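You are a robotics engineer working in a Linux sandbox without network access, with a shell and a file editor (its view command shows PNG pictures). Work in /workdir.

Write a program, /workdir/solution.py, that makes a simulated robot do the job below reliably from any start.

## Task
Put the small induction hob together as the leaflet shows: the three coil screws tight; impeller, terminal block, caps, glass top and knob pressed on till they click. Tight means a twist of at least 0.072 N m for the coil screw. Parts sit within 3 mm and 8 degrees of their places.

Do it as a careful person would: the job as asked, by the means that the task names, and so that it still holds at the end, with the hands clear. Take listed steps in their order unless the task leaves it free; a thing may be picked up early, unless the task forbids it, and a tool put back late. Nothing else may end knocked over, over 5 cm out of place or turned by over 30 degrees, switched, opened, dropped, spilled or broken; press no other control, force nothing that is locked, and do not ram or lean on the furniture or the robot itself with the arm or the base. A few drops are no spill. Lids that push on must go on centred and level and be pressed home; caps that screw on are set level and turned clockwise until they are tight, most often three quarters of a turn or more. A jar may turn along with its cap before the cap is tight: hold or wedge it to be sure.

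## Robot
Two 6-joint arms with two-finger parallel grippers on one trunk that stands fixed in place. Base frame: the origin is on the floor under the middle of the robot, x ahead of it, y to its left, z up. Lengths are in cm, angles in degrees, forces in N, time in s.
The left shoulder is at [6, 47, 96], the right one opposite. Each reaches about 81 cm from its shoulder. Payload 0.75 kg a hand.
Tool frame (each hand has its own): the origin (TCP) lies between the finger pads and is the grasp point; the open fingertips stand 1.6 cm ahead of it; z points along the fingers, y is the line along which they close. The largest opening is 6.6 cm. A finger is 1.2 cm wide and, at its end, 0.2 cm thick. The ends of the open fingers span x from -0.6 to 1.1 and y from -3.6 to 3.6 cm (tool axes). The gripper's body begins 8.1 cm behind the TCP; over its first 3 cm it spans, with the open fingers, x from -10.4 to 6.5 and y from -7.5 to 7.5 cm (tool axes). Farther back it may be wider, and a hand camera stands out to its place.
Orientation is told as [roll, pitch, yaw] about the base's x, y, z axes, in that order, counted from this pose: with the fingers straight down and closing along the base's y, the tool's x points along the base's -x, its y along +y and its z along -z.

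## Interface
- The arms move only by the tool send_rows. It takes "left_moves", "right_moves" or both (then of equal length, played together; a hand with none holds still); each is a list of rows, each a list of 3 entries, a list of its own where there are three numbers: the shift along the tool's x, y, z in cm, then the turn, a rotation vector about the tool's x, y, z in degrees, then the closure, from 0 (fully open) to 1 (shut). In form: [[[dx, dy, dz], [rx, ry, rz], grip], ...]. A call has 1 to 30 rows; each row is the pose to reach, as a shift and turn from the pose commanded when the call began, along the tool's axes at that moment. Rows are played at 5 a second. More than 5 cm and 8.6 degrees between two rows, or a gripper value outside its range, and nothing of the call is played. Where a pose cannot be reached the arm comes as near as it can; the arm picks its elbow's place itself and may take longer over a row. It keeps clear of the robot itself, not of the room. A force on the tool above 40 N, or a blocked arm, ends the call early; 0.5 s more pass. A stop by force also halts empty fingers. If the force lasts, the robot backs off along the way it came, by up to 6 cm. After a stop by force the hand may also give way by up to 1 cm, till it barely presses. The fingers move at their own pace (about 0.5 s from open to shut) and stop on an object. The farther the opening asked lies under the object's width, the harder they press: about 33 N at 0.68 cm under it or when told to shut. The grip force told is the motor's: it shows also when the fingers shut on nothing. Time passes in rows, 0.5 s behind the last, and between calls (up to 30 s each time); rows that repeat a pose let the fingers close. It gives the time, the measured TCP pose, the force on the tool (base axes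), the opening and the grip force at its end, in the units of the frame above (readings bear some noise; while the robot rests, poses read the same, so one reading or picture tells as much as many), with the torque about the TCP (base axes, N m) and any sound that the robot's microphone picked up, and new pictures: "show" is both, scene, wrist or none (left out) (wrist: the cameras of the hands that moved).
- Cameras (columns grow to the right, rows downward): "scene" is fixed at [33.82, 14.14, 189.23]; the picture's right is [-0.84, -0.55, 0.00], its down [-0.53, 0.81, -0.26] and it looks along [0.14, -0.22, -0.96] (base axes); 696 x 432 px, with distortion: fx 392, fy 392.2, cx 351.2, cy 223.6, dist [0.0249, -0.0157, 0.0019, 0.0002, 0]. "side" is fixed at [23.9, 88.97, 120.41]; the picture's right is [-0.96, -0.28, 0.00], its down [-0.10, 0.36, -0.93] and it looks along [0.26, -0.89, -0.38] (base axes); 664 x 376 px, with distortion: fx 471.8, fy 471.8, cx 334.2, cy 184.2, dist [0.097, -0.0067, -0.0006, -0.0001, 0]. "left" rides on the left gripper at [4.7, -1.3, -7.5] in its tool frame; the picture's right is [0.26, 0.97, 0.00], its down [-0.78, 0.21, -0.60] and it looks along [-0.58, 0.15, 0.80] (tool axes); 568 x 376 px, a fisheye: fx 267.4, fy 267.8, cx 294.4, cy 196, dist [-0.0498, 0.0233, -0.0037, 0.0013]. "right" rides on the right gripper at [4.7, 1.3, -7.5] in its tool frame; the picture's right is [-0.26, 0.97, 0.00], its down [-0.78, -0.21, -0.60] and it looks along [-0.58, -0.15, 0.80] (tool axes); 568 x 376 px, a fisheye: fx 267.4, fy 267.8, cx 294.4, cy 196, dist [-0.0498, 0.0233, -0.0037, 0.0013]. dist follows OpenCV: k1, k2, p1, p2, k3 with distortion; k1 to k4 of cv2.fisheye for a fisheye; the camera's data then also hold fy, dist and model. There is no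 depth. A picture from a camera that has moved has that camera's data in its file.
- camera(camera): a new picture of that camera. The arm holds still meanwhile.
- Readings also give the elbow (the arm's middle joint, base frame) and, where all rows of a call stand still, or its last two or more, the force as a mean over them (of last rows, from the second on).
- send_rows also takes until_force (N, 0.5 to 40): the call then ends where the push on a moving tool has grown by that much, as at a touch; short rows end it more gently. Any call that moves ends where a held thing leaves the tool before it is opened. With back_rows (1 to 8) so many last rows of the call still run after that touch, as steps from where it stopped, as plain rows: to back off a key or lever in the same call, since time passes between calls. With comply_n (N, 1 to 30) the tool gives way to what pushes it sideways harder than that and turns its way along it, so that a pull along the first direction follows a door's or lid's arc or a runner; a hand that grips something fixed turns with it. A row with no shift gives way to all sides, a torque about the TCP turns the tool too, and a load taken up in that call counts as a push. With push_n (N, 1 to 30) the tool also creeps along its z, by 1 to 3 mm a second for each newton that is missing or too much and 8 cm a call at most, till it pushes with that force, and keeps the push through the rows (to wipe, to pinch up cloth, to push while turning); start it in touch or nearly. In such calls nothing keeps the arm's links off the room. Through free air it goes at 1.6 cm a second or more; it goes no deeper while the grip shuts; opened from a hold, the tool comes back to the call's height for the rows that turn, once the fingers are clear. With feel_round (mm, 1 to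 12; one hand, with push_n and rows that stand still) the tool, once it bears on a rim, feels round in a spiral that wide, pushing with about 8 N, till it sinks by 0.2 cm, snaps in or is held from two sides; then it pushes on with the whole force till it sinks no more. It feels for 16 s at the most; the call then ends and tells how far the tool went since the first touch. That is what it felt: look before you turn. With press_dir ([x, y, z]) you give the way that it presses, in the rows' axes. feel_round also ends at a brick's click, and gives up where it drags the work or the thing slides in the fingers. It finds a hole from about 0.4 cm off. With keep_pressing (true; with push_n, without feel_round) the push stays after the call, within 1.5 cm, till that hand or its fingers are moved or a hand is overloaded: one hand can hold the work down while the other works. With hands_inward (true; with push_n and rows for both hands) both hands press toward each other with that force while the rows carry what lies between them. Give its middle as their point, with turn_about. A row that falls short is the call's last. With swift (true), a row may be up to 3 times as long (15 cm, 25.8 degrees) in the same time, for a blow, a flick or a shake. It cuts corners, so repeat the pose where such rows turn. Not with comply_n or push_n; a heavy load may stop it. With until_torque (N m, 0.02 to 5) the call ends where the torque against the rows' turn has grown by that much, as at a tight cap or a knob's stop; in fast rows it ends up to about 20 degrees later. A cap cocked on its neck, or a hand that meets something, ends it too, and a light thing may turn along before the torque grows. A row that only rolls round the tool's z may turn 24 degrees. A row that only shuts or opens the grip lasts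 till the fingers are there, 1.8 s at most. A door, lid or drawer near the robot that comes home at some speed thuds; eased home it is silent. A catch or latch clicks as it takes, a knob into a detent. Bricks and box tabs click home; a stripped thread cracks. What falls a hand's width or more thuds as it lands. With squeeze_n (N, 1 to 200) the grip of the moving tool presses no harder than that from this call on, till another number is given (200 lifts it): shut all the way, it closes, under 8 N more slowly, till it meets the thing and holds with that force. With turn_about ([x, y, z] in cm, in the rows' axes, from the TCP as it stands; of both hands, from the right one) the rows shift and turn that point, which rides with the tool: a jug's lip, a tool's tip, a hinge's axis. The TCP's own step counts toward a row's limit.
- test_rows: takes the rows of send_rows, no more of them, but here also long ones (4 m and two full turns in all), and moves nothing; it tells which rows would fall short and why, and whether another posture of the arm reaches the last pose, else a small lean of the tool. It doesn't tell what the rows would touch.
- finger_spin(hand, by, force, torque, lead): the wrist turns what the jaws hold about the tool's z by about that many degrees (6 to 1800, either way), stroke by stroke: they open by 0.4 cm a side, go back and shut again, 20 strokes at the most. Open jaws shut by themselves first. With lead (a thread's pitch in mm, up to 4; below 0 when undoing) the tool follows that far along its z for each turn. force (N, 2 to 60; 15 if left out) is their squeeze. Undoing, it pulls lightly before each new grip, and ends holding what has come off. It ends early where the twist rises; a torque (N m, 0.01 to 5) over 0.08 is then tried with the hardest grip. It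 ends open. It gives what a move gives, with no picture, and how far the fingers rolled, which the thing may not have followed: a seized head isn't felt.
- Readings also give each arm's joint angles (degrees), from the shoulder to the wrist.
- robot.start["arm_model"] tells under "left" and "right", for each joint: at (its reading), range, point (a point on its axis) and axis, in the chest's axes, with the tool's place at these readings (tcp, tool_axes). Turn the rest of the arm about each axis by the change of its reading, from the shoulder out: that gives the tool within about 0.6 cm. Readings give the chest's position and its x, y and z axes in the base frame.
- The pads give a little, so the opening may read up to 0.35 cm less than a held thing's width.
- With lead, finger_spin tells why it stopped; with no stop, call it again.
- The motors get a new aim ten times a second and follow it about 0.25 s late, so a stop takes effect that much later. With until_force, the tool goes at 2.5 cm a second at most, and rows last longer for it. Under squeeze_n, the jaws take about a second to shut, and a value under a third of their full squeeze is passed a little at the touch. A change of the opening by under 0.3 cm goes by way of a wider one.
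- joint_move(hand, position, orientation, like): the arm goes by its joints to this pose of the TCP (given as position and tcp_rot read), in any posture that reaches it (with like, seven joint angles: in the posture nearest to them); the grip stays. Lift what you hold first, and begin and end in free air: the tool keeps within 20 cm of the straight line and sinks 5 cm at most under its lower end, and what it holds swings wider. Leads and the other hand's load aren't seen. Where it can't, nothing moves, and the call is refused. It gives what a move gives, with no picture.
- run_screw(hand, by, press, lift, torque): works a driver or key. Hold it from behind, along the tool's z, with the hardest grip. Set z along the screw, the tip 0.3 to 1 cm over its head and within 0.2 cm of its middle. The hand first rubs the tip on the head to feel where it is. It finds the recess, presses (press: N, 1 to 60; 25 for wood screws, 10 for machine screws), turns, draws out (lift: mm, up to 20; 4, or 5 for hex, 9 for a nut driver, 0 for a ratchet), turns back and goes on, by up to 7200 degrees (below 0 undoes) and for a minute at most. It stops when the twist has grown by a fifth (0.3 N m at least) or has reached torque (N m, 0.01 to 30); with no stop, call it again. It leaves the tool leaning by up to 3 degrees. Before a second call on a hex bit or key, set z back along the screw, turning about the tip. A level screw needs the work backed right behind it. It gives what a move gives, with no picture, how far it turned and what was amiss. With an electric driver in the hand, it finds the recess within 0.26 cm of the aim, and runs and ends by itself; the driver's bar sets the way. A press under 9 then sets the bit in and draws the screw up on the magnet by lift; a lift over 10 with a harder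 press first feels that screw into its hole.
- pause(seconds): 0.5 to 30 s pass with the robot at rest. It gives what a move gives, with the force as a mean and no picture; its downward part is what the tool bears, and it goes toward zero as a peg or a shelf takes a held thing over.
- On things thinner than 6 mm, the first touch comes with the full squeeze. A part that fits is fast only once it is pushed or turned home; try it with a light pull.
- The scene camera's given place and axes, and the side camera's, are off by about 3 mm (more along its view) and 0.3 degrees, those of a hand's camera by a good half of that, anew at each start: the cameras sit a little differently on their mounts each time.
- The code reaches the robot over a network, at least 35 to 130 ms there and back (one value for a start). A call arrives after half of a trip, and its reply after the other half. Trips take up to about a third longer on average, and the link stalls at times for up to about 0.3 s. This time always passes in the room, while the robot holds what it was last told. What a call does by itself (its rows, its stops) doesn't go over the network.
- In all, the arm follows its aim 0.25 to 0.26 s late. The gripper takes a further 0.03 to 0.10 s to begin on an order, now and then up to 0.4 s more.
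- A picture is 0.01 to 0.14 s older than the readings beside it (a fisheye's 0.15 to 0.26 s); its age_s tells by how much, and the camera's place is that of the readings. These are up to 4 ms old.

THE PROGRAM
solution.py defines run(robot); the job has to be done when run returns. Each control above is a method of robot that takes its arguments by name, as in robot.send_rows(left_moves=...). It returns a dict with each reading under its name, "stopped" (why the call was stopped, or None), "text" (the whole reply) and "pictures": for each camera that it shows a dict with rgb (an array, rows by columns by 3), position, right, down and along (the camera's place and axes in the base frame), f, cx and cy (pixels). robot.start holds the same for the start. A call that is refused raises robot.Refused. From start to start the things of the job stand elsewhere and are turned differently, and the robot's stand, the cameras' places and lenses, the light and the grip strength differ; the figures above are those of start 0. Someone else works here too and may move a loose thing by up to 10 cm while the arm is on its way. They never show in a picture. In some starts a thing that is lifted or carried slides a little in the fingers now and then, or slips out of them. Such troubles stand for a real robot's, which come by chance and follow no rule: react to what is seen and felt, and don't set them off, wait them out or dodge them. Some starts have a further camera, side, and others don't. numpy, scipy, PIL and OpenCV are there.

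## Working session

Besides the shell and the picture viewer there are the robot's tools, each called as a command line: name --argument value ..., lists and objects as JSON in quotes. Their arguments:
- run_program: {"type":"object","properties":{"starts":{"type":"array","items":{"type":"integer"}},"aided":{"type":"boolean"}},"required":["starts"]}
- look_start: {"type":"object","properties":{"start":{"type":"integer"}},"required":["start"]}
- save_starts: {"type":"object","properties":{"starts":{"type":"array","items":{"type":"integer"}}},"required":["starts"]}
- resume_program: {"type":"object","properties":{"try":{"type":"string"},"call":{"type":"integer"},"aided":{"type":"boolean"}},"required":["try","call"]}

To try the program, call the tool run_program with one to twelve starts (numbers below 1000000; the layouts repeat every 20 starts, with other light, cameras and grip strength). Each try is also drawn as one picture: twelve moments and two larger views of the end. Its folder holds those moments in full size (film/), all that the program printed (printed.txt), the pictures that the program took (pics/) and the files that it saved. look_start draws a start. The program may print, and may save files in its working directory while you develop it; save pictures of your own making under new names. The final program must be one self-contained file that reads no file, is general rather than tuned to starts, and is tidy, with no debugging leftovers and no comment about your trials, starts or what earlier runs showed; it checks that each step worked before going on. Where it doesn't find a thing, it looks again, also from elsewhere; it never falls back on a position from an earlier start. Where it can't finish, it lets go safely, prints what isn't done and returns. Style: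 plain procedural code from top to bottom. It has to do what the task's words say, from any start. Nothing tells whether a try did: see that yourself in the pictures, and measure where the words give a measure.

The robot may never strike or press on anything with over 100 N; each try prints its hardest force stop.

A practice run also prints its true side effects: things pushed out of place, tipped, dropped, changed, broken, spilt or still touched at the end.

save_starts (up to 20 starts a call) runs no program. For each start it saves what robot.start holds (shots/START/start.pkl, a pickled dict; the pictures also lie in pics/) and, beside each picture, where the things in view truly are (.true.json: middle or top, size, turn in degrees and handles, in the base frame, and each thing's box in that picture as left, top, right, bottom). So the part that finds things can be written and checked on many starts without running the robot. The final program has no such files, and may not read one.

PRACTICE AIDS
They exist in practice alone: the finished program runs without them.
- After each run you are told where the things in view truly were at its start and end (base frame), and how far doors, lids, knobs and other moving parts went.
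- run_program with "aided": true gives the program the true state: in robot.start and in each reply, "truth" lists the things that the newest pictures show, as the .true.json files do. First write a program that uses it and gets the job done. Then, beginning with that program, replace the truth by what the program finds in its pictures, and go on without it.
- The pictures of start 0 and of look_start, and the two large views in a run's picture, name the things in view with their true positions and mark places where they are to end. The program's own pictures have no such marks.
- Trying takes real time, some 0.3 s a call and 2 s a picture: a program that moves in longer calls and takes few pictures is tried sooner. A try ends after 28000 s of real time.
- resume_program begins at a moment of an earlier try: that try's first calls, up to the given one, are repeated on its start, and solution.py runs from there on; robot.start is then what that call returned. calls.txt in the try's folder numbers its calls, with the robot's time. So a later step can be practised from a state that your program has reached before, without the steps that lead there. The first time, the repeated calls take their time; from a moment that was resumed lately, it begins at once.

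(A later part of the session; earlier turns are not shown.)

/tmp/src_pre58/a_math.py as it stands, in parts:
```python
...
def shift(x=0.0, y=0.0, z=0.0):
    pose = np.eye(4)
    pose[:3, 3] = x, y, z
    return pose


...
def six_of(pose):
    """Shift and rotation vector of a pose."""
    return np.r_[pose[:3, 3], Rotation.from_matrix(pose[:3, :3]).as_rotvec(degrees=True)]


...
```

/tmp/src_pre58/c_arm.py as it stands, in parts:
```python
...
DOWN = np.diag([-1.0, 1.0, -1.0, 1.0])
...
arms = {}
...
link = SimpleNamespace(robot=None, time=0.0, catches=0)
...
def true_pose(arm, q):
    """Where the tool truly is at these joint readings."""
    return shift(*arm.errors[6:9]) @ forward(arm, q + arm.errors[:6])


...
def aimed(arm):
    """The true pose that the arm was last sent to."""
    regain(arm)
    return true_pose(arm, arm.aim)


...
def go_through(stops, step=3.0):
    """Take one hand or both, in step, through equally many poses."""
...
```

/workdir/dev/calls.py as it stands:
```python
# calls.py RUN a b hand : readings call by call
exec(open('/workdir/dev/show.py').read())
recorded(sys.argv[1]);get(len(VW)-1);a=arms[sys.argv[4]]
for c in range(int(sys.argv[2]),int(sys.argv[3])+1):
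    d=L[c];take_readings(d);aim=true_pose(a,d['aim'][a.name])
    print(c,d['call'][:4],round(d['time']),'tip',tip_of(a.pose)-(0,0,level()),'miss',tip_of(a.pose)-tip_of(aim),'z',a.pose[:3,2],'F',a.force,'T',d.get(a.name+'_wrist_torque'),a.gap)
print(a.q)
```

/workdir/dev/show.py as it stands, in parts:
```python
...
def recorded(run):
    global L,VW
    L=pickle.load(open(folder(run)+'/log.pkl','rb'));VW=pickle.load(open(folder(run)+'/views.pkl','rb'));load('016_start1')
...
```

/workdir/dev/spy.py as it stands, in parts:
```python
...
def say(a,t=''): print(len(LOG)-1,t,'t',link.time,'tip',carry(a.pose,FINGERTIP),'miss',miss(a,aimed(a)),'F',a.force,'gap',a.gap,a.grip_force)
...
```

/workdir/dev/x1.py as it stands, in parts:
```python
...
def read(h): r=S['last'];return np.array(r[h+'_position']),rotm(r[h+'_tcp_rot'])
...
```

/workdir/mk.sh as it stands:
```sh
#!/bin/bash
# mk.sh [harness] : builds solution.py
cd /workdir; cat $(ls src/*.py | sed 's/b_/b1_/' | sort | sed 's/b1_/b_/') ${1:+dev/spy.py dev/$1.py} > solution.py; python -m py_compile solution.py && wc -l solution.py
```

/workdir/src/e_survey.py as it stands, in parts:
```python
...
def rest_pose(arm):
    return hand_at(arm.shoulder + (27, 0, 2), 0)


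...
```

View /tmp/a.png

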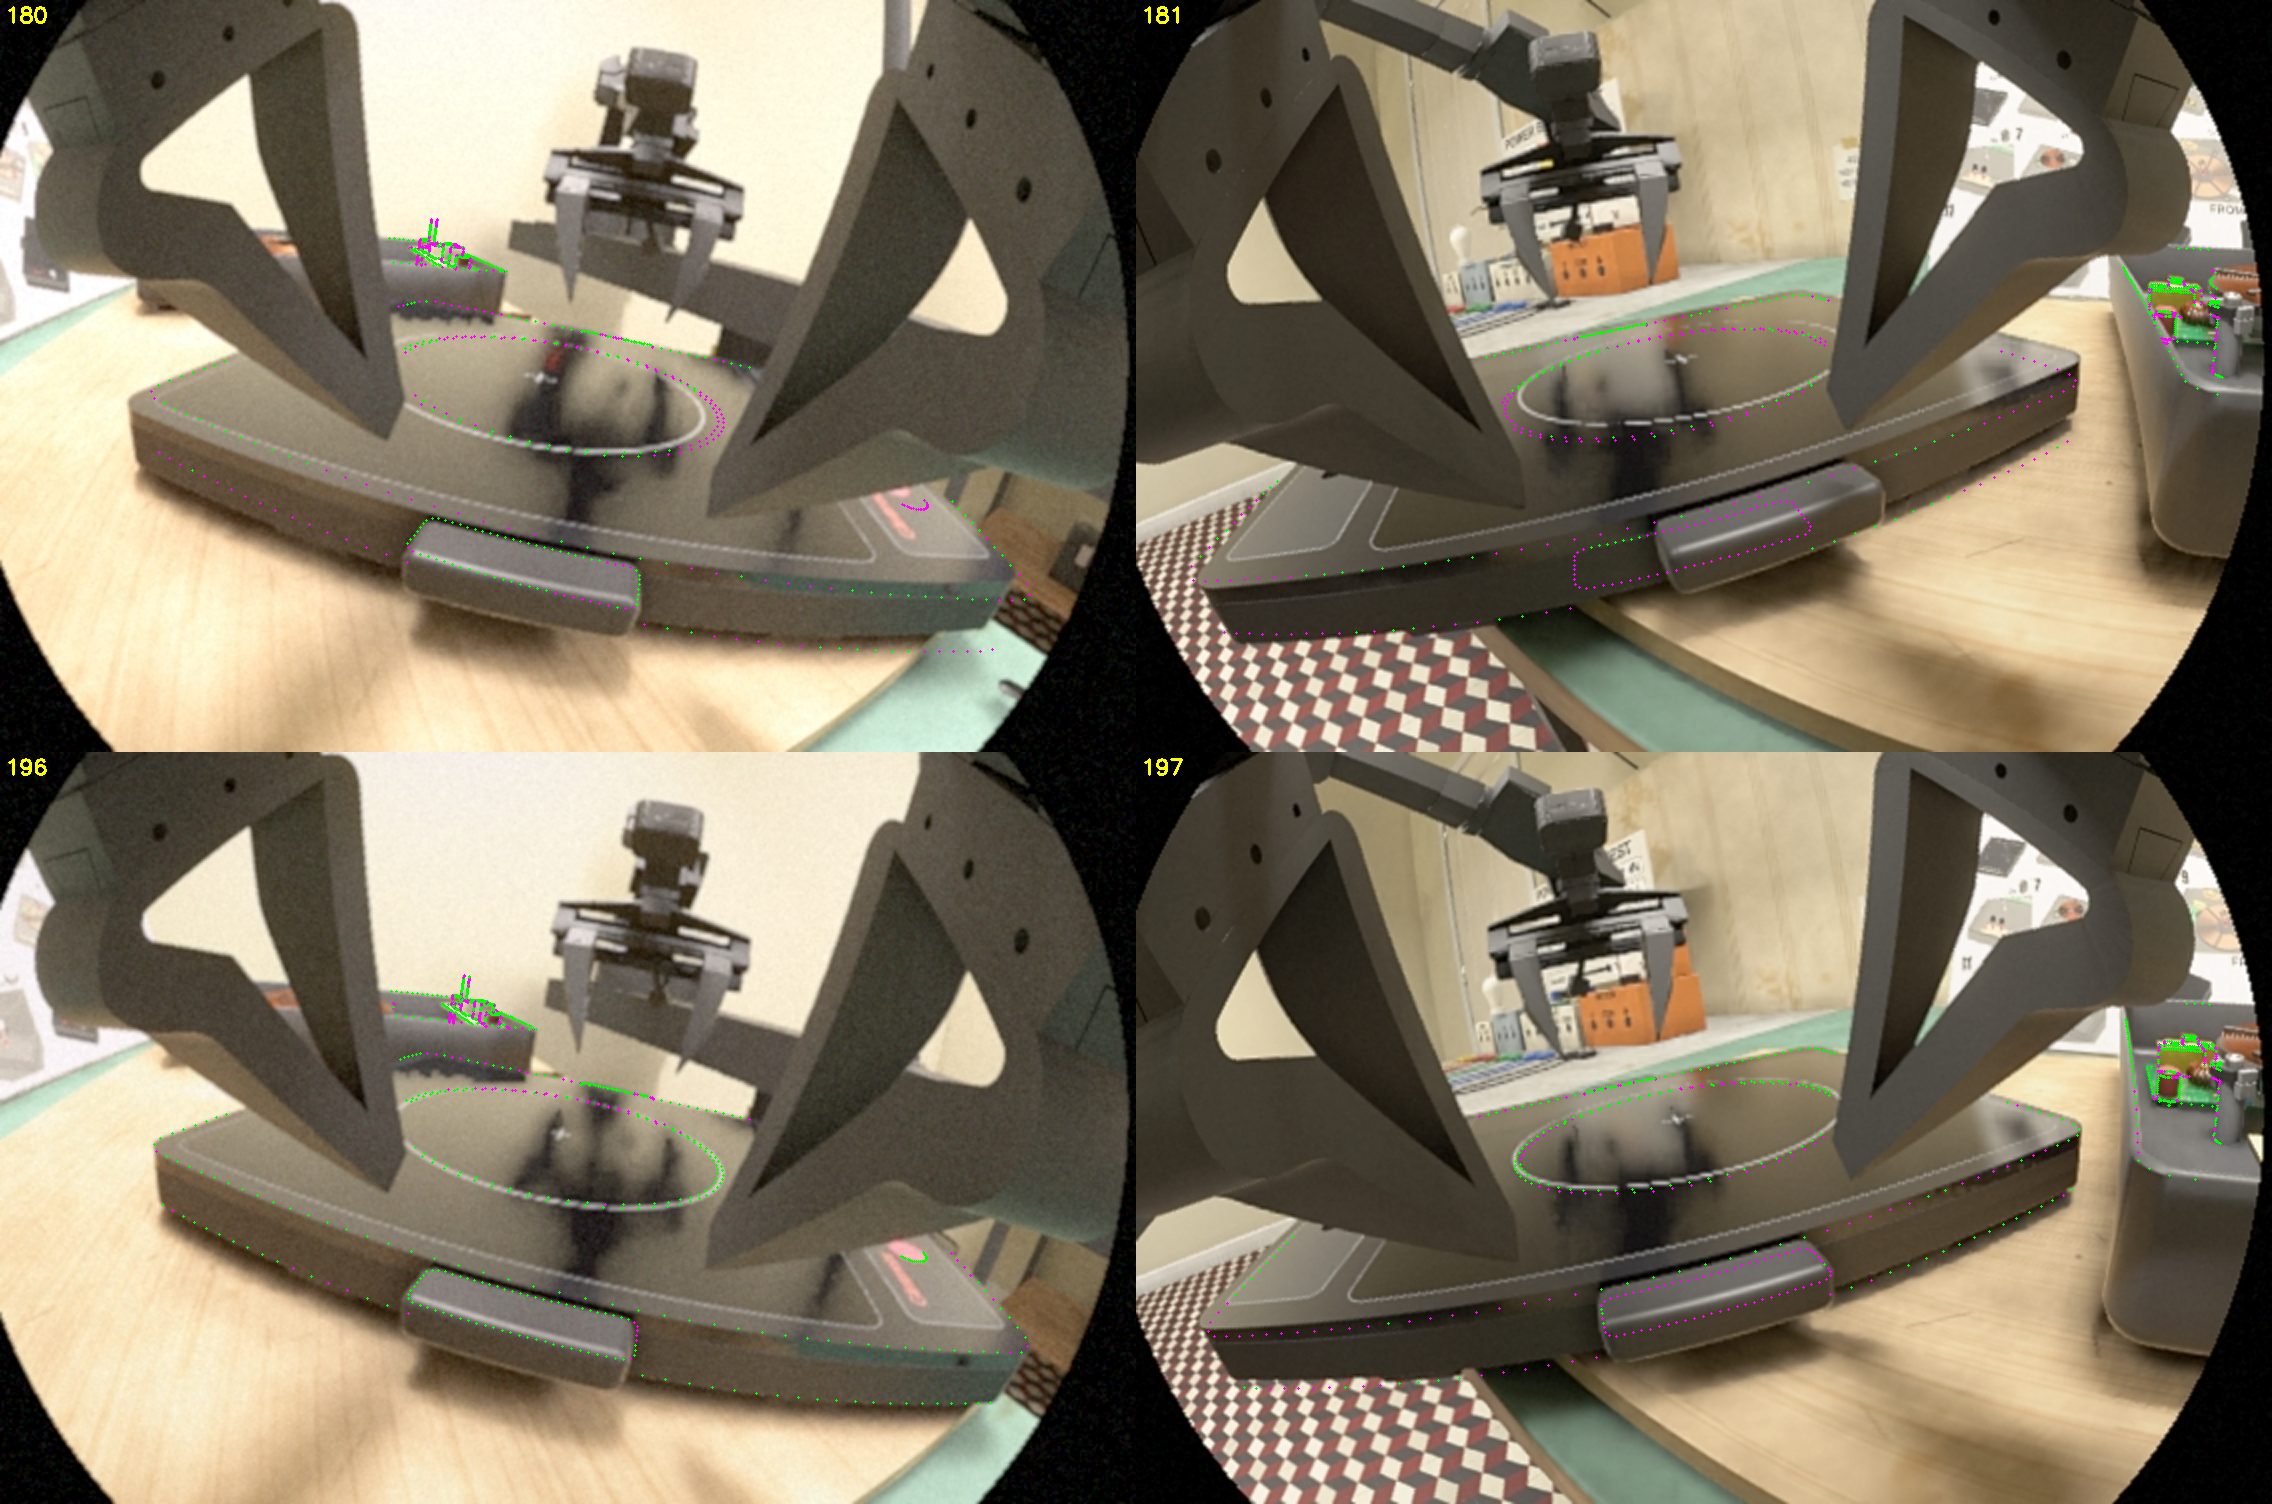

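```bash
cd /workdir && for h in left right; do python3 dev/calls.py 059:43 1642 1647 $h; python3 dev/calls.py 059:43 1689 1695 $h;  done | cut -c1-150; for h in left right; do python3 dev/calls.py 059:41 1783 1788 $h; python3 dev/calls.py 059:41 1830 1836 $h;  done | cut -c1-150; sed -n 1644,1648p runs/059_start43/calls.txt | cut -c1-300
```

```text
1642 send 2419 tip [52.83 38.18  4.89] miss [-0.02  0.1  -0.26] z [-0.37 -0.52 -0.77] F [2.2 0.9 1.4] T [-0.06, 0.12, -0.1] 6.34
1643 send 2421 tip [54.25 39.92  3.58] miss [0.35 0.03 0.14] z [-0.33 -0.55 -0.77] F [-9.2 -1.   1.7] T [0.04, 0.0, -0.06] 6.34
1644 send 2423 tip [52.99 38.32  1.35] miss [ 0.03 -0.03  0.05] z [-0.33 -0.55 -0.77] F [1.9 0.4 0.6] T [-0.03, 0.16, -0.12] 6.34
1645 send 2425 tip [53.   38.39  1.3 ] miss [0.03 0.04 0.  ] z [-0.33 -0.55 -0.77] F [0.37 0.84 3.32] T [0.22, 0.06, -0.22] 4.98
1646 send 2426 tip [52.71 37.37  5.51] miss [-0.29 -1.02 -5.79] z [-0.34 -0.55 -0.76] F [-0.3 -0.7  0.3] T [-0.18, 0.17, 0.0] 4.98
1647 join 2427 tip [52.69 37.36  5.33] miss [-0.02 -0.01 -0.18] z [-0.35 -0.55 -0.76] F [ 2.3 -0.5 -2.6] T [-0.28, 0.12, 0.04] 4.98
[  2.85  50.9   65.02 -35.2   89.75 132.1 ]
1689 send 2511 tip [52.57 37.61  4.99] miss [-0.02  0.19 -0.2 ] z [-0.33 -0.54 -0.77] F [-0.18 -0.1   1.66] T [-0.04, 0.14, -0.07] 6.28
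1690 send 2512 tip [53.71 39.08  3.35] miss [ 0.04  0.   -0.07] z [-0.34 -0.55 -0.77] F [-8.5 -1.3  1.1] T [0.0, -0.12, 0.12] 6.28
1691 send 2515 tip [52.76 37.67  1.32] miss [0.04 0.13 0.04] z [-0.33 -0.55 -0.77] F [1.7 0.2 2.1] T [-0.05, 0.14, -0.12] 6.28
1692 send 2516 tip [52.76 37.67  1.28] miss [0.04 0.13 0.  ] z [-0.33 -0.55 -0.77] F [0.35 0.94 3.7 ] T [0.22, 0.39, -0.4] 4.98
1693 send 2519 tip [52.77 37.77 11.31] miss [0.   0.1  0.03] z [-0.33 -0.55 -0.76] F [ 2.   1.5 -8.1] T [0.25, -0.05, -0.08] 4.98
1694 send 2524 tip [55.45 24.05 11.45] miss [-2.47 14.94  0.17] z [-0.17 -0.63 -0.76] F [-8.7  2.5 -1. ] T [-0.04, 0.19, -0.22] 4.98
1695 send 2529 tip [58.07  9.09 11.57] miss [ 0.15 -0.02  0.29] z [ 0.02 -0.65 -0.76] F [-10.5   5.2  -2.4] T [-0.02, 0.05, -0.08] 4.98
[-24.34  53.07  48.13 -42.99  64.53  78.42]
1642 send 2419 tip [38.28 17.18  4.59] miss [ 0.16 -0.21 -0.56] z [ 0.37  0.52 -0.77] F [1.1 0.9 1.7] T [-0.04, 0.11, 0.01] 6.33
1643 send 2421 tip [39.11 14.87  3.26] miss [ 0.2  -0.18 -0.21] z [ 0.33  0.55 -0.77] F [ 5.7 10.4 -2.9] T [-0.14, 0.03, 0.0] 6.33
1644 send 2423 tip [39.96 16.6   1.14] miss [ 0.11  0.   -0.18] z [ 0.33  0.55 -0.77] F [ -8.  -13.4   4.3] T [0.03, -0.07, 0.01] 6.33
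1645 send 2425 tip [39.93 16.67  1.08] miss [ 0.09  0.08 -0.25] z [ 0.33  0.55 -0.77] F [-3.95 -7.04  2.86] T [-0.21, 0.31, 0.12] 4.97
1646 send 2426 tip [39.6  15.97  1.46] miss [-0.33 -0.71 -9.61] z [ 0.31  0.51 -0.8 ] F [ 1.3  3.7 -2.6] T [-0.27, 0.03, 0.02] 4.98
1647 join 2427 tip [39.54 15.99  1.4 ] miss [-0.39 -0.68 -9.67] z [ 0.31  0.51 -0.8 ] F [-0.1  2.5 -4.2] T [-0.14, 0.06, -0.02] 4.98
[61.56 66.61 39.4  -1.52 39.23  8.05]
1689 send 2511 tip [38.97 15.59  4.82] miss [-0.43 -0.12 -0.36] z [ 0.33  0.55 -0.77] F [0.54 0.77 1.94] T [-0.09, 0.12, -0.02] 6.57
1690 send 2512 tip [38.11 14.25  3.13] miss [-0.41 -0.09 -0.33] z [ 0.33  0.55 -0.77] F [ 5.9  9.7 -2.8] T [-0.07, 0.07, -0.03] 6.57
1691 send 2515 tip [39.18 16.05  1.46] miss [-0.27  0.17  0.15] z [ 0.33  0.55 -0.76] F [-4.9 -9.3  1.6] T [0.09, -0.12, 0.02] 6.57
1692 send 2516 tip [39.31 15.97  1.48] miss [-0.13  0.09  0.17] z [ 0.33  0.55 -0.76] F [-4.86 -8.21  3.94] T [-0.38, -0.2, -0.23] 4.98
1693 send 2519 tip [39.43 15.95 11.4 ] miss [ 0.11 -0.02 -0.08] z [ 0.33  0.55 -0.77] F [ 1.3  1.5 -6.9] T [-0.09, -0.19, -0.09] 4.98
1694 send 2524 tip [48.35 -0.53 11.42] miss [-9.84 15.89 -0.06] z [ 0.17  0.62 -0.77] F [ 7.7  5.8 -6. ] T [0.0, -0.19, -0.1] 4.98
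1695 send 2529 tip [ 58.23 -16.49  11.66] miss [ 0.04 -0.07  0.18] z [-0.    0.65 -0.76] F [-9.1 -3.1 -3.3] T [-0.06, -0.14, -0.14] 4.98
[ 16.74  47.49  58.66  44.08  68.29 -86.15]
1783 send 2615 tip [52.29 37.43  4.96] miss [ 0.    0.17 -0.19] z [-0.39 -0.51 -0.77] F [ 1.1 -0.3  2.3] T [-0.07, 0.11, -0.09] 6.31
1784 send 2616 tip [53.81 39.14  3.68] miss [0.18 0.12 0.04] z [-0.37 -0.52 -0.77] F [-7.6 -1.1  2.4] T [-0.06, 0.0, 0.02] 6.31
1785 send 2619 tip [52.61 37.53  1.61] miss [ 0.03 -0.02  0.11] z [-0.37 -0.52 -0.77] F [ 9.8 -0.1 -2.6] T [-0.01, 0.16, -0.11] 6.31
1786 send 2620 tip [52.61 37.56  1.66] miss [0.03 0.02 0.16] z [-0.37 -0.52 -0.77] F [ 5.17  0.97 -0.67] T [0.13, -0.27, 0.11] 4.97
1787 send 2622 tip [52.99 37.39 10.23] miss [ 0.38 -0.17 -1.43] z [-0.35 -0.53 -0.77] F [ 0.8 -0.3  1.6] T [-0.1, 0.12, -0.1] 0.0
1788 join 2623 tip [53.06 37.49 10.06] miss [ 0.07  0.1  -0.17] z [-0.35 -0.52 -0.78] F [ 3.5  0.  -0.2] T [-0.13, 0.08, -0.04] 0.0
[  3.08  48.87  58.61 -35.55  98.08 130.25]
1830 send 2706 tip [51.75 36.38  5.07] miss [-0.09  0.04 -0.12] z [-0.37 -0.52 -0.77] F [ 1.38 -0.25  1.57] T [-0.06, 0.12, -0.04] 6.56
1831 send 2708 tip [53.31 38.09  3.56] miss [ 0.15  0.13 -0.01] z [-0.37 -0.52 -0.77] F [-8.7 -0.9  1.4] T [-0.03, -0.13, 0.12] 6.56
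1832 send 2710 tip [52.01 36.54  1.34] miss [-0.09  0.03 -0.08] z [-0.38 -0.52 -0.76] F [ 7.5  0.8 -3.2] T [-0.03, 0.1, -0.08] 6.56
1833 send 2711 tip [52.05 36.52  1.36] miss [-0.06  0.02 -0.07] z [-0.38 -0.52 -0.76] F [ 7.84  0.64 -0.79] T [0.08, -0.11, 0.02] 4.97
1834 send 2714 tip [52.2  36.66 11.59] miss [0.16 0.14 0.23] z [-0.37 -0.52 -0.77] F [ 0.  -0.3 -6.1] T [0.15, -0.15, 0.03] 4.97
1835 send 2719 tip [54.77 23.21 11.58] miss [-2.13 14.41  0.23] z [-0.18 -0.62 -0.76] F [-6.8  2.1 -3.8] T [0.08, 0.13, -0.2] 4.97
1836 send 2724 tip [56.87  8.73 11.47] miss [-0.03 -0.07  0.11] z [ 0.04 -0.65 -0.76] F [-8.9  4.6 -1.6] T [-0.07, 0.1, -0.16] 4.97
[-24.3   51.18  52.13 -44.91  62.83  76.15]
1783 send 2615 tip [36.75 16.58  4.63] miss [-0.38 -0.29 -0.52] z [ 0.38  0.51 -0.77] F [-1.7 -4.   2.1] T [-0.09, 0.05, -0.09] 6.31
1784 send 2616 tip [36.87 15.09  3.64] miss [-0.16 -0.14  0.  ] z [ 0.36  0.53 -0.77] F [ 3.6 11.2 -2.8] T [-0.11, 0.01, 0.0] 6.31
1785 send 2619 tip [37.96 16.59  1.51] miss [-0.09 -0.12  0.02] z [ 0.36  0.53 -0.77] F [ -4.7 -10.3   1.3] T [0.12, -0.01, 0.02] 6.31
1786 send 2620 tip [37.97 16.64  1.52] miss [-0.08 -0.07  0.03] z [ 0.36  0.53 -0.77] F [-3.38 -7.22  2.24] T [-0.35, -0.13, -0.15] 4.97
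1787 send 2622 tip [37.63 16.12  4.99] miss [-0.35 -0.51 -6.53] z [ 0.34  0.49 -0.8 ] F [ 0.   1.6 -0.4] T [-0.15, -0.15, -0.18] 4.99
1788 join 2623 tip [37.64 16.12  4.9 ] miss [-0.33 -0.51 -6.62] z [ 0.34  0.5  -0.8 ] F [ 1.9  2.5 -1.3] T [-0.1, -0.08, -0.11] 4.97
[ 66.21  59.52  47.08 -11.93  35.5   14.39]
1830 send 2706 tip [37.04 15.7   4.84] miss [-0.16  0.13 -0.35] z [ 0.37  0.53 -0.77] F [0.24 1.63 1.96] T [-0.12, 0.06, -0.07] 6.27
1831 send 2708 tip [36.35 14.47  3.28] miss [ 0.08  0.07 -0.31] z [ 0.37  0.52 -0.77] F [ 3.3 10.  -3.7] T [-0.1, 0.07, -0.07] 6.27
1832 send 2710 tip [37.38 15.91  1.3 ] miss [ 0.07  0.05 -0.15] z [ 0.37  0.52 -0.77] F [-4.4 -9.8  2.1] T [0.12, -0.08, 0.06] 6.27
1833 send 2711 tip [37.36 15.93  1.29] miss [ 0.06  0.06 -0.16] z [ 0.37  0.52 -0.77] F [ -4.72 -10.44   3.58] T [-0.02, 0.02, 0.07] 4.97
1834 send 2714 tip [37.75 15.9  11.19] miss [ 0.38 -0.03 -0.09] z [ 0.37  0.53 -0.77] F [-0.1  1.7 -6.6] T [0.09, -0.19, -0.01] 4.97
1835 send 2719 tip [47.98 -1.23 11.02] miss [-10.56  15.21  -0.26] z [ 0.18  0.61 -0.77] F [ 7.8  6.7 -5.3] T [-0.09, -0.27, -0.05] 4.97
1836 send 2724 tip [ 58.68 -16.59  11.07] miss [ 0.14 -0.15 -0.22] z [-0.04  0.64 -0.77] F [-9.8 -3.8 -2.6] T [-0.13, -0.16, -0.03] 4.97
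[ 18.19  48.89  56.97  39.62  66.98 -92.11]
1644 2423.4 s send_rows
1645 2424.6 s send_rows
1646 2426.5 s send_rows
1647 2427.3 s joint_move
1648 2428.1 s send_rows
```

```bash
cd /workdir && cat > /tmp/t.py <<'E'
exec(open('/workdir/dev/show.py').read())
for run,ks in (('059:43',(1645,1646)),('059:41',(1786,1787))):
    recorded(run)
    for k in ks:
        print(k,L[k]['text']);print({h:(None if c is None else six_of(c@DOWN)) for h,c in L[k]['cmd'].items()},L[k]['aim']);print()
E
python3 /tmp/t.py; cat src/f_plan.py
```

```text
1645 time: 2424.6
left_position: [53.82, 38.89, 78.42]
left_tcp_rot: [2.8, -42.1, -121.2]
left_ft_force: [1.0, 0.4, 4.6]
left_mean force: [0.37, 0.84, 3.32]
left_wrist_torque: [0.22, 0.06, -0.22]
left_finger_gap: 4.98
left_gripper_force: 23.3
left_joint angles: [-4.1, 55.2, 0.0, 64.7, 35.2, 86.0, -135.1]
left_elbow: [33.99, 49.0, 108.2]
right_position: [40.1, 15.11, 77.38]
right_tcp_rot: [3.8, -37.6, 53.5]
right_ft_force: [-0.3, -1.4, 3.4]
right_mean force: [-3.95, -7.04, 2.86]
right_wrist_torque: [-0.21, 0.31, 0.12]
right_finger_gap: 4.97
right_gripper_force: 22.6
right_joint angles: [61.5, 67.4, 0.0, 39.9, -1.9, 35.1, 7.9]
right_elbow: [20.29, -20.59, 102.11]
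left joints allow a turn about the tool's z of: [40.0, -310.0]
right joints allow a turn about the tool's z of: [160.0, -180.0]
chest position: [0.0, -0.03, 96.0]
chest axes: [[1.0, 0.0, 0.0002], [0.0, 1.0, 0.0002], [-0.0002, -0.0002, 1.0]]
{'left': array([  53.98,   38.62,   78.72,  -42.09,  -28.14, -114.12]), 'right': array([ 40.08,  15.57,  78.99,  22.24, -34.76,  52.53])} {'left': array([  3.98,  55.39,  64.45, -35.1 ,  86.27, 135.05]), 'right': array([61.64, 66.28, 41.83, -2.48, 33.67,  8.64])}

1646 time: 2426.5
left_position: [53.5, 37.86, 82.65]
left_tcp_rot: [2.2, -42.7, -121.6]
left_ft_force: [-0.3, -0.7, 0.3]
left_wrist_torque: [-0.18, 0.17, 0.0]
left_finger_gap: 4.98
left_gripper_force: 22.8
left_joint angles: [-2.9, 50.8, 0.0, 65.0, 35.4, 89.9, -132.2]
left_elbow: [32.99, 48.38, 110.39]
right_position: [39.75, 14.47, 77.83]
right_tcp_rot: [3.7, -34.7, 53.4]
right_ft_force: [1.3, 3.7, -2.6]
right_wrist_torque: [-0.27, 0.03, 0.02]
right_finger_gap: 4.98
right_gripper_force: 22.7
right_joint angles: [61.5, 66.5, 0.0, 39.5, -1.5, 39.2, 7.8]
right_elbow: [20.32, -20.71, 102.5]
left joints allow a turn about the tool's z of: [40.0, -300.0]
right joints allow a turn about the tool's z of: [160.0, -180.0]
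chest position: [0.02, -0.01, 96.0]
chest axes: [[1.0, 0.0, -0.0001], [0.0, 1.0, -0.0001], [0.0001, 0.0001, 1.0]]
stops so far: 1, the hardest at 40 N
stopped in row 7 (right hand): the force on the tool passed its limit at 40 N (the readings are from after the stop); the commanded pose is now the measured one
{'left': array([  54.34,   38.78,   91.33,  -39.87,  -30.47, -115.27]), 'right': array([ 40.15,  15.92,  92.42,  24.27, -37.04,  52.78])} {'left': array([  4.07,  45.53,  63.02, -35.27,  95.67, 128.97]), 'right': array([61.55, 58.89, 37.3 , -1.15, 46.05,  6.94])}

1786 time: 2619.8
left_position: [53.89, 38.1, 79.31]
left_tcp_rot: [2.1, -43.9, -124.0]
left_ft_force: [-2.7, -0.2, -0.1]
left_mean force: [5.17, 0.97, -0.67]
left_wrist_torque: [0.13, -0.27, 0.11]
left_finger_gap: 4.97
left_gripper_force: 23.1
left_joint angles: [-3.1, 57.0, 0.0, 60.2, 35.1, 91.0, -134.7]
left_elbow: [34.39, 48.53, 107.39]
right_position: [36.61, 16.55, 78.6]
right_tcp_rot: [-3.3, -41.6, 60.8]
right_ft_force: [-1.5, -3.1, 2.3]
right_mean force: [-3.38, -7.22, 2.24]
right_wrist_torque: [-0.35, -0.13, -0.15]
right_finger_gap: 4.97
right_gripper_force: 23.6
right_joint angles: [66.2, 63.0, 0.0, 48.0, -14.7, 28.5, 17.1]
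right_elbow: [17.9, -20.11, 104.29]
left joints allow a turn about the tool's z of: [40.0, -310.0]
right joints allow a turn about the tool's z of: [150.0, -190.0]
chest position: [-0.0, 0.01, 96.01]
chest axes: [[1.0, 0.0, 0.0], [0.0, 1.0, 0.0], [0.0, 0.0, 1.0]]
{'left': array([  54.54,   37.89,   81.05,  -43.95,  -28.75, -116.9 ]), 'right': array([ 37.04,  17.11,  79.62,  20.05, -40.63,  56.12])} {'left': array([  3.19,  57.31,  59.98, -35.36,  91.14, 134.63]), 'right': array([ 66.29,  63.21,  47.92, -15.36,  28.18,  17.9 ])}

1787 time: 2622.3
left_position: [54.11, 38.0, 87.91]
left_tcp_rot: [4.0, -43.7, -125.7]
left_ft_force: [0.8, -0.3, 1.6]
left_wrist_torque: [-0.1, 0.12, -0.1]
left_finger_gap: 0.0
left_gripper_force: 15.7
left_joint angles: [-3.1, 48.7, 0.0, 58.8, 35.8, 98.3, -130.3]
left_elbow: [32.41, 48.41, 111.32]
right_position: [36.41, 16.05, 82.09]
right_tcp_rot: [-3.2, -38.8, 60.3]
right_ft_force: [0.0, 1.6, -0.4]
right_wrist_torque: [-0.15, -0.15, -0.18]
right_finger_gap: 4.99
right_gripper_force: 22.9
right_joint angles: [66.2, 59.5, 0.0, 47.0, -11.8, 35.8, 14.2]
right_elbow: [17.61, -20.6, 106.11]
left joints allow a turn about the tool's z of: [40.0, -300.0]
right joints allow a turn about the tool's z of: [160.0, -190.0]
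chest position: [-0.0, -0.0, 96.01]
chest axes: [[1.0, 0.0, 0.0], [0.0, 1.0, 0.0001], [0.0, -0.0001, 1.0]]
stopped in row 10 (left hand): the held thing left the tool; the commanded pose is now the measured one
{'left': array([  54.3 ,   37.8 ,   92.14,  -43.37,  -29.61, -118.4 ]), 'right': array([ 37.21,  17.17,  93.07,  21.59, -43.12,  55.57])} {'left': array([  3.1 ,  47.8 ,  57.8 , -35.57, 100.93, 128.76]), 'right': array([ 66.23,  54.36,  45.5 , -11.58,  39.48,  13.29])}

# ----------------------------------------------------------------------------
# Planning: how to hold each part, and where the base has to stand for it
# ----------------------------------------------------------------------------

LEANS = np.array([0, 8, 14, 20, 25, 30, 35])
BASE_PLAN = [block(0, 0, 14.5, 12, 0, WALL.top)]

# Gripper's body, hand camera and bracket: least and most x, half width, and nearest z in the tool's frame.
BODY = [(-3.5, 3.5, 7.5, -8.1), (2.5, 6.8, 3.5, -7.0), (-10.4, -3, 2.6, -8.5)]

# take: the tool in the part's frame as it is picked up; put: the same as it is set in.
Way = namedtuple("Way", "arm grip take put cost")


@functools.cache
def hand_cloud(gap):
    corners = finger_sections(gap, np.arange(FINGER[0, 0], FINGER[-1, 0], -0.35))
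    points = [corners.reshape(-1, 3), ((corners + corners[:, :, [1, 3, 0, 2]]) / 2).reshape(-1, 3)]
    for x0, x1, half, z in BODY:
        points.append(list(itertools.product(np.linspace(x0, x1, 6), np.arange(-half, half + 0.1, half / round(half)), (z, z - 2.5))))
    return np.vstack(points)


def clearance(poses, gap, things):
    """Room to spare round the hand at each pose; the farther from the fingertips, the more is asked for."""
    cloud = hand_cloud(gap)
    margins = np.minimum(0.12 * (FINGERTIP[2] - cloud[:, 2]), 0.6)
    points = cloud @ poses[:, :3, :3].swapaxes(1, 2) + poses[:, None, :3, 3]
    room = np.ones(points.shape[:2])
    for thing in things:
        local = carry(inv(thing.pose), points)
        near = (local[..., 2] < max(solid.z1 for solid in thing.shape) + 1.5) & (norm(local[..., :2], axis=-1) < radius_of(thing.shape) + 1.5)
        room[near] = np.minimum(room[near], distance_to(thing.shape, local[near]))
    return (room - margins).min(1)


def radius_of(shape):
    return max(norm(outline(solid)[0], axis=1).max() for solid in shape)


def strain(arm, poses):
    """How awkward it is for an arm to work at each pose: stretched out, or with the wrist rolled far or nearly straight."""
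    wrists = wrist_of(arm, poses)
    stretch = norm(wrists, axis=-1)
    roll = abs(wrap(bearing(poses[..., :2, 1].T) - 90 - bearing(wrists.T))).T
    outward = (poses[..., :2, 2] * wrists[..., :2]).sum(-1) / norm(wrists[..., :2], axis=-1)
    bend = np.degrees(np.arccos(outward) + np.arcsin(wrists[..., 2] / stretch) - np.arccos(np.minimum(stretch / REACH, 1)))
    cost = (np.maximum(stretch - 54, 0) / 3) ** 2 + np.maximum(stretch - 58, 0) ** 2
    cost += (roll / 150) ** 2 + (np.maximum(30 - bend, 0) / 10) ** 2
    return np.where((stretch < REACH - 0.3) & (roll < 155) & (bend > 14), cost, np.inf)


def distance_in_plan(plan, poses, points):
    points = points[np.unique((points[:, :2] / 0.6).round(), axis=0, return_index=True)[1]]
    plan = [solid._replace(z0=-99, z1=99) for solid in plan]
    return np.concatenate([distance_to(plan, (points - some[:, None, :3, 3]) @ some[:, :3, :3]).min(1)
                           for some in np.array_split(poses, len(poses) // 1000 + 1)])


def room_for(plan, poses, things):
    """How far a shape stays from the things, seen from above, at each of its poses."""
    room = np.full(len(poses), np.inf)
    for thing in things:
        points = np.vstack([outline(solid)[0] for solid in thing.shape if "o" in solid.use])
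        points = carry(thing.pose, np.insert(points, 2, 0, axis=1))
        points = points[cdist(points[:, :2], poses[:, :2, 3]).min(1) < radius_of(plan) + 2]
        if len(points):
            room = np.minimum(room, distance_in_plan(plan, poses, points))
    return room


def inside_board(points):
    """How far points lie inside the board's rim."""
    return (BOARD[0][2:4] - abs(carry(inv(bench.board.pose), points)[..., :2])).min(-1)


def stands_firm(poses):
    """Whether the base has all its feet on the board."""
    feet = np.array([(x, y, 0) for x in (12.7, -12.7) for y in (10.3, -10.3)])
    return (inside_board(feet @ poses[:, :3, :3].swapaxes(1, 2) + poses[:, None, :3, 3]) > -0.2).all(1)


def lying_about():
    """All that is on the board beside the hob."""
    return [thing for thing in bench.things if thing is not bench.base] + bench.rests


def pose_grid(xs, ys, yaws):
    return np.array([shift(x, y) @ turn(z=yaw) for x, y, yaw in itertools.product(xs, ys, yaws)])


def turning_place():
    """Where the base can turn right round, well clear of the things and hanging least over the board's rim."""
    places = bench.home @ pose_grid(np.arange(-8, 8, 0.25), np.arange(-8, 8, 0.25), [0])
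    rooms = np.array([room_for([drum(0, 0, radius_of(BASE_PLAN), 0, 1)], places, [thing]) for thing in lying_about()])
    merit = 10 * np.minimum(rooms.min(0), 0.8) + 0.4 * np.minimum(rooms, 2).sum(0)
    merit += inside_board(places[:, :3, 3]) - 0.1 * norm((places - bench.home)[:, :2, 3], axis=1)
    return places[merit.argmax(), :3, 3]


def grasp(point, yaw, lean):
    """The tool in a part's frame, with the lowest corner of the fingertips at a point's height."""
    sine = np.sin(np.radians(lean))
    return hand_at(np.add(point, (*polar(min(1.2 * sine, 0.3), yaw), 0.53 * sine)), yaw, lean)


def ways_to_fit(part, seat, hob, loose):
    """All the ways to hold a part that are clear both where it lies and at its seat among the hob's parts."""
    ways = []
    for grip in KINDS[part.name].grips:
        for lean in LEANS[LEANS <= grip.lean]:
            grasps = np.array([grasp(grip.tip, yaw, lean) for yaw in grip.yaws or ALL_ROUND])
            room_here = clearance(part.pose @ grasps, grip.opening, loose)
            room_there = clearance(seat @ grasps, grip.opening, [thing_at(hob, np.eye(4))])
            for arm in arms.values():
                costs = np.where(room_here > 0, strain(arm, part.pose @ grasps), np.inf) + (lean / 18) ** 2
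                for i in np.flatnonzero(room_there > 0):
                    k = i if grip.yaws else costs.argmin()
                    if costs[k] < np.inf:
                        ways.append(Way(arm, grip, grasps[k], grasps[i], costs[k]))
    return ways


def costs_of(ways, part, seat, stations, margin):
    """The cost of each way (rows) with the base at each station (columns), where its wall may bar the pick."""
    costs = np.full((len(ways) + 1, len(stations)), np.inf)
    for row, way in zip(costs, ways):
        row[:] = way.cost + strain(way.arm, stations @ seat @ way.put)
        close = (row < np.inf) & (norm((stations - part.pose)[:, :2, 3], axis=1) < 35)
        points = carry(part.pose @ way.take, hand_cloud(way.grip.opening))
        points = points[points[:, 2] < level() + WALL.top + 0.6]
        row[close] += np.where(distance_in_plan(BASE_PLAN, stations[close], points) < margin, np.inf, 0)
    return costs


def driving_lean(arm, heads):
    """How far the driver has to lean for the arm to reach screw heads at these points."""
    length = HAND + BELLY + 0.5
    wrists = heads + (0, 0, length) - arm.shoulder - arm.errors[6:9]
    return np.degrees(np.maximum(norm(wrists[..., :2], axis=-1) - np.sqrt(57.6 ** 2 - wrists[..., 2] ** 2), 0) / length)


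def next_of(name, things):
    """Of the things of a kind, the one that is most in the base's way."""
    return min((thing for thing in things if thing.name == name), key=lambda thing: norm((thing.pose - bench.home)[:3, 3]))


def nearest_arm(thing):
    return min(arms.values(), key=lambda arm: norm(thing.pose[:3, 3] - arm.shoulder))


def plan_stations(steps):
    """The base's pose for each of the steps that makes the whole of them easiest, counting its moves."""
    middle = turning_place()
    offsets = pose_grid(np.arange(-11, 3, 0.5), np.arange(-12, 12, 0.5), range(0, 360, 30))
    stations = shift(*middle) @ turn(z=yaw_of(bench.home)) @ offsets
    stations = np.array([bench.base.pose, *[pose for pose in stations[stands_firm(stations)] if not is_near(pose, bench.base.pose, 1)]])
    loose = lying_about()
    hob = bench.base.shape
    free = {id(thing): room_for(BASE_PLAN, stations, [thing]) > 0.45 for thing in loose}
    yaws = np.array([yaw_of(station) for station in stations]).round()
    tables = []
    for name, place, how in steps:
        usable = np.all(list(free.values()), axis=0)
        usable[0] = True
        loose = [thing for thing in loose if id(thing) in free]
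        part = next_of(name, loose)
        if how == "drive":
            leans = driving_lean(nearest_arm(part), (stations @ (*place, 1))[:, :3])
            tables.append(np.where(usable, np.where(leans < 8, (leans / 3.6) ** 2, 100), 1e3))
            continue
        costs = np.full(len(stations), 1e3)
        ways = ways_to_fit(part, shift(*place), hob, loose)
        costs[usable] = costs_of(ways, part, shift(*place), stations[usable], 1.2).min(0).clip(0, 100)
        tables.append(costs)
        hob = hob + moved(part.shape, *place)
        del free[id(part)]
    ahead, choices = np.zeros(len(stations)), []
    for costs in tables[::-1]:
        here = costs + ahead
        ahead, choice = here.copy(), np.arange(len(stations))
        for yaw in set(yaws):
            elsewhere = here + 1.5 + abs(wrap(yaws - yaw)) / 30
            better = (yaws == yaw) & (here > elsewhere.min())
            ahead[better], choice[better] = elsewhere.min(), elsewhere.argmin()
        choices.append(choice)
    return stations[list(itertools.accumulate(choices[::-1], lambda at, choice: choice[at], initial=0))[1:]]
```

```bash
cd /workdir && cat > dev/x11.py <<'E'
RESUME=None
def main():
    a=arms['right'];l=arms['left']
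    go_through({'left':[shift(z=4)@aimed(l),rest_pose(l)]})
    for q in ([61.56, 67.4, 39.9, -1.9, 35.1, 7.9],[66.2, 63.0, 48.0, -14.7, 28.5, 17.1]):
        p=true_pose(a,np.array(q));a.grip=1.0
        go_through({'right':[shift(z=14)@p,p]});say(a,'down');print(a.q)
        link.robot.camera(camera='scene')
        try: link.robot.camera(camera='side')
        except Exception as e: print(e)
        try: go_through({'right':[shift(z=10)@a.pose]},1)
        except Setback as e: print(e)
        say(a,'up');print(a.q)
E
./mk.sh x11
```

```text
2296 solution.py
```

run_program --starts '[43]' --aided true

```text
start 43: the program ran to its end; ended at 24 s after 12 calls; force stops 0; side effects: none; picture: runs/060_start43/film.png
truly, at the start (base frame, cm): cooling fan frame middle [69.8, -41.5, 76.0], turned -90.0 degrees; green power module middle [49.8, -23.5, 77.1], turned -90.0 degrees; key and display strip middle [39.8, -1.5, 78.1], turned -90.0 degrees; touch key spring middle [52.8, -34.5, 76.0], turned -90.0 degrees; touch key spring middle [52.8, -39.0, 76.0], turned -90.0 degrees; air baffle middle [46.8, -41.5, 76.3], turned -90.0 degrees; induction coil middle [65.4, -25.5, 76.8], turned -90.0 degrees; sensor holder middle [52.8, -43.5, 75.9], turned -90.0 degrees; heat sensor middle [40.8, -32.5, 76.0], turned -90.0 degrees; fan impeller middle [60.3, -41.5, 75.9], turned -90.0 degrees; red retaining cap middle [39.8, 15.0, 75.8], turned -90.0 degrees; red retaining cap middle [39.8, 19.4, 75.8], turned -90.0 degrees; red retaining cap middle [39.8, 23.8, 75.8], turned -90.0 degrees; red retaining cap middle [39.8, 28.2, 75.8], turned -90.0 degrees; mains terminal block middle [46.8, -34.0, 76.0], turned -90.0 degrees; coil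 screw middle [40.8, -17.5, 75.8], turned -90.0 degrees
truly, at the end (base frame, cm): cooling fan frame middle [69.8, -41.5, 76.0], turned -90.0 degrees; green power module middle [49.8, -23.5, 77.1], turned -90.0 degrees; key and display strip middle [39.8, -1.5, 78.1], turned -90.0 degrees; touch key spring middle [52.8, -34.5, 76.0], turned -90.0 degrees; touch key spring middle [52.8, -39.0, 76.0], turned -90.0 degrees; air baffle middle [46.8, -41.5, 76.3], turned -90.0 degrees; induction coil middle [65.4, -25.5, 76.8], turned -90.0 degrees; sensor holder middle [52.8, -43.5, 75.9], turned -90.0 degrees; heat sensor middle [40.8, -32.5, 76.0], turned -90.0 degrees; fan impeller middle [60.3, -41.5, 75.9], turned -90.0 degrees; red retaining cap middle [39.8, 15.0, 75.8], turned -90.0 degrees; red retaining cap middle [39.8, 19.4, 75.8], turned -90.0 degrees; red retaining cap middle [39.8, 23.8, 75.8], turned -90.0 degrees; red retaining cap middle [39.8, 28.2, 75.8], turned -90.0 degrees; mains terminal block middle [46.8, -34.0, 76.0], turned -90.0 degrees; coil screw middle [40.8, -17.5, 75.8], turned -90.0 degrees
5 down t 13.4 tip [40.08 16.   75.98] miss [-0.35  0.23  0.09] F [ -5.2 -10.5   2.6] gap 0.0 17.9
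[61.95 67.5  39.5  -2.22 35.48  8.44]
8 up t 16.8 tip [39.94 16.17 86.22] miss [-0.14  0.17  0.24] F [ 0.3  1.3 -4.2] gap 0.0 18.2
[62.15 59.33 35.98 -1.9  46.96  8.14]
9 down t 20.1 tip [36.99 17.47 77.35] miss [-0.18  0.21  0.02] F [-3.  -9.   1.7] gap 0.0 18.0
[ 66.45  63.42  47.01 -14.7   29.28  17.38]
12 up t 23.5 tip [36.96 17.59 87.59] miss [-0.03  0.12  0.24] F [-0.2  0.9 -3.6] gap 0.0 18.2
[ 66.51  54.99  43.68 -10.99  40.54  12.62]
```

```bash
cd /workdir && grep -v " find " runs/059_start46/notes.txt | grep -B8 -A3 "SETBACK the cap\|SETBACK stopped" | cut -c1-150; python3 dev/calls.py 059:46 746 753 right | cut -c1-150; python3 dev/calls.py 059:44 1070 1076 left | cut -c1-150; cat > /tmp/t.py <<'E'
exec(open('/workdir/dev/show.py').read())
for s in range(37,45):
    recorded(f'059:{s}')
    ks=[k for k,d in enumerate(L) if 4.8<d['left_finger_gap']<5.1 and 4.8<d['right_finger_gap']<5.1 and d['left_gripper_force']>10]
    print(s,[(k,L[k]['left_gripper_force'],L[k]['left_ft_force'],L[k]['right_ft_force'],L[k]['right_joint angles'][:4]) for k in ks[1:2]])
E
python3 /tmp/t.py; ls runs/059_start43/film runs/059_start43/pics | head -20
```

```text
696 c467 v65 soft 1.12 6.6
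698 c468 v65 closed [ 0.02 0.01 -0.01] 1.08
705 c472 v66 in hand 0.81 [-0.24 0.01 -0.04 -0. -0.03 0. ] [0.81 0.69]
705 c472 v66 confirm base 0.78 [ 0. 0.01 -0.03 0.19 0.18 0.1 ]
708 c474 v67 in hand 0.84 [-0. 0. -0.02 -0. -0.1 0. ] [0.84 0.74]
708 c474 v67 confirm base 0.79 [-0. 0.01 0. 0.28 0.24 -0. ]
708 c474 v67 room [-0.21] 0.5564527682989131 0.0
719 c484 v67 lowered 2.12 [ 0.06 -0.14 0.03] [-5.9 5. 8.7]
719 c484 v67 SETBACK the cap has slid in the fingers 
774 c519 v79 board [ 0. -0. -0. 0. 0. 0.01]
774 c519 v79 stations [59. 11. 0.] [54. 9. 90.] [54. 9. 90.] [54. -0. 90.] [54. -0. 90.] [54. -0. 90.] [54. -0. 90.] [ 55. -4. -90.] [ 55. -4. -90.] [
774 c519 v79 ---- cap left 14 1.19
--
1074 c738 v102 sits 0.91 [ 0.01 -0.03 0.02 -0.07 -0.7 -0. ]
1074 c738 v102 STATE t14 04:58:53 cpu 94
1074 c738 v102 ---- coil right 35 5.94
1080 c740 v103 refit coil 0.8 [-0. -0. 0.03 -0. -0. 0.07]
1085 c745 v103 at grasp [ 0.02 -0.03 -0.05] [-5.3 -4.9 2.5]
1086 c746 v103 soft 3.0 5.4
1087 c747 v103 closed [ 0. -0.05 -0.1 ] 2.96
1093 c751 v103 >> stopped in row 9 (right hand): the held thing left the tool; the commanded pose is now the measured one
1095 c751 v103 SETBACK stopped in row 9 (right hand): the held thing left the tool; the commanded pose is now the measured one 
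1151 c787 v115 board [ 0.01 -0.02 -0. 0. -0. 0.03]
1277 c839 v139 SETBACK the coil is nowhere to be seen 
1347 c874 v151 board [ 0.01 0.01 -0. 0. -0. -0.01]
746 send 1086 tip [ 65.09 -25.06   1.86] miss [ 0.   -0.04 -0.1 ] z [ 0.5  -0.29 -0.82] F [-8.66 -4.83  2.18] T [0.05, -0.07, 0.07] 3.0
747 send 1087 tip [ 65.09 -25.07   1.86] miss [ 0.   -0.05 -0.1 ] z [ 0.5  -0.29 -0.82] F [-5.31 -2.46  2.94] T [0.14, 0.05, -0.05] 2.96
748 send 1088 tip [ 64.85 -25.18   1.98] miss [-0.25 -0.11 -0.68] z [ 0.48 -0.29 -0.83] F [ 4.4  2.3 -6.6] T [0.02, -0.02, 0.03] 2.96
749 send 1090 tip [ 64.8  -25.04   4.25] miss [-0.29 -0.02 -0.71] z [ 0.48 -0.29 -0.83] F [ 4.4  1.8 -7. ] T [-0.01, -0.05, 0.1] 2.96
750 send 1093 tip [59.15 -8.95 10.98] miss [  4.58 -11.45   2.51] z [ 0.38  0.17 -0.91] F [-8.  -6.3 -2.2] T [-0.15, 0.09, -0.02] 2.96
751 send 1095 tip [54.84  2.47 11.6 ] miss [ 0.27 -0.03  3.13] z [ 0.3   0.49 -0.82] F [1.8 2.  0.4] T [0.13, -0.09, -0.04] 0.0
752 send 1096 tip [54.84  2.45 11.58] miss [ 0.27 -0.05  3.11] z [ 0.3   0.49 -0.82] F [ 3.   2.6 -1.3] T [0.15, -0.06, -0.04] 0.0
753 send 1097 tip [54.83  2.45 11.56] miss [ 0.25 -0.05  3.09] z [ 0.3   0.49 -0.82] F [ 2.82  2.37 -0.1 ] T [0.09, -0.07, -0.03] 0.0
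[ 42.41  55.02  42.26  10.78  51.53 -27.14]
1070 send 1533 tip [39.55 39.31  2.19] miss [-0.06  0.02  0.07] z [-0.01 -0.64 -0.77] F [-2.3  0.1  2.2] T [-0.11, 0.09, -0.12] 4.85
1071 send 1533 tip [39.59 39.32  1.29] miss [-0.02  0.03  0.06] z [-0.01 -0.64 -0.77] F [-1.4 -0.3  2.5] T [-0.09, 0.12, -0.1] 4.85
1072 send 1534 tip [39.54 39.3   0.53] miss [-0.08  0.01  0.01] z [-0.01 -0.64 -0.77] F [-2.5  0.3  4. ] T [-0.12, 0.06, -0.14] 4.85
1073 send 1535 tip [39.62 39.3   0.5 ] miss [ 0.    0.01 -0.03] z [-0.   -0.65 -0.76] F [-3.97  0.8   6.52] T [-0.16, 0.13, -0.1] 3.36
1074 send 1537 tip [39.95 39.36  7.5 ] miss [ 0.33  0.07 -0.03] z [-0.   -0.64 -0.77] F [-1.7 -0.8  1.7] T [0.06, -0.04, -0.01] 0.0
1075 join 1538 tip [39.95 39.36  7.5 ] miss [-0. -0. -0.] z [-0.   -0.64 -0.77] F [-0.5  0.6 -0.4] T [-0.09, 0.12, -0.07] 0.0
1076 send 1539 tip [39.96 39.37  7.5 ] miss [0.01 0.01 0.  ] z [-0.   -0.64 -0.77] F [-0.16  0.05  0.45] T [-0.11, 0.08, -0.04] 0.0
[  8.92  18.65 121.88 -44.47  58.07 131.7 ]
37 [(1650, 33.2, [2.8, 0.0, -4.8], [-1.7, -2.0, -8.3], [65.3, 54.5, 0.0, 46.2])]
38 [(1659, 32.8, [1.1, 0.7, -6.7], [0.0, 2.6, -6.9], [64.0, 53.3, 0.0, 47.9])]
39 [(1592, 33.2, [6.1, 0.2, -5.9], [2.1, 3.4, -6.8], [64.8, 52.1, 0.0, 51.2])]
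40 [(1745, 30.8, [1.0, -0.8, -7.1], [2.2, 1.0, -8.3], [63.8, 52.4, 0.0, 50.5])]
41 [(1833, 23.3, [6.6, 0.6, -1.1], [-5.7, -10.9, 5.0], [66.7, 60.8, 0.0, 53.1])]
42 [(1679, 32.4, [3.5, 0.7, -6.2], [0.7, 0.0, -6.4], [65.0, 56.1, 0.0, 42.9])]
43 [(1646, 22.8, [-0.3, -0.7, 0.3], [1.3, 3.7, -2.6], [61.5, 66.5, 0.0, 39.5])]
44 [(1632, 33.3, [1.4, -1.3, -6.1], [1.6, 3.6, -7.8], [65.4, 51.8, 0.0, 52.1])]
runs/059_start43/film:
00_0s.png
01_51s.png
02_153s.png
03_248s.png
04_388s.png
05_599s.png
06_908s.png
07_1118s.png
08_1377s.png
09_1698s.png
10_2205s.png
11_2668s.png

runs/059_start43/pics:
000_left.json
000_left.png
000_right.json
000_right.png
000_scene.json
```

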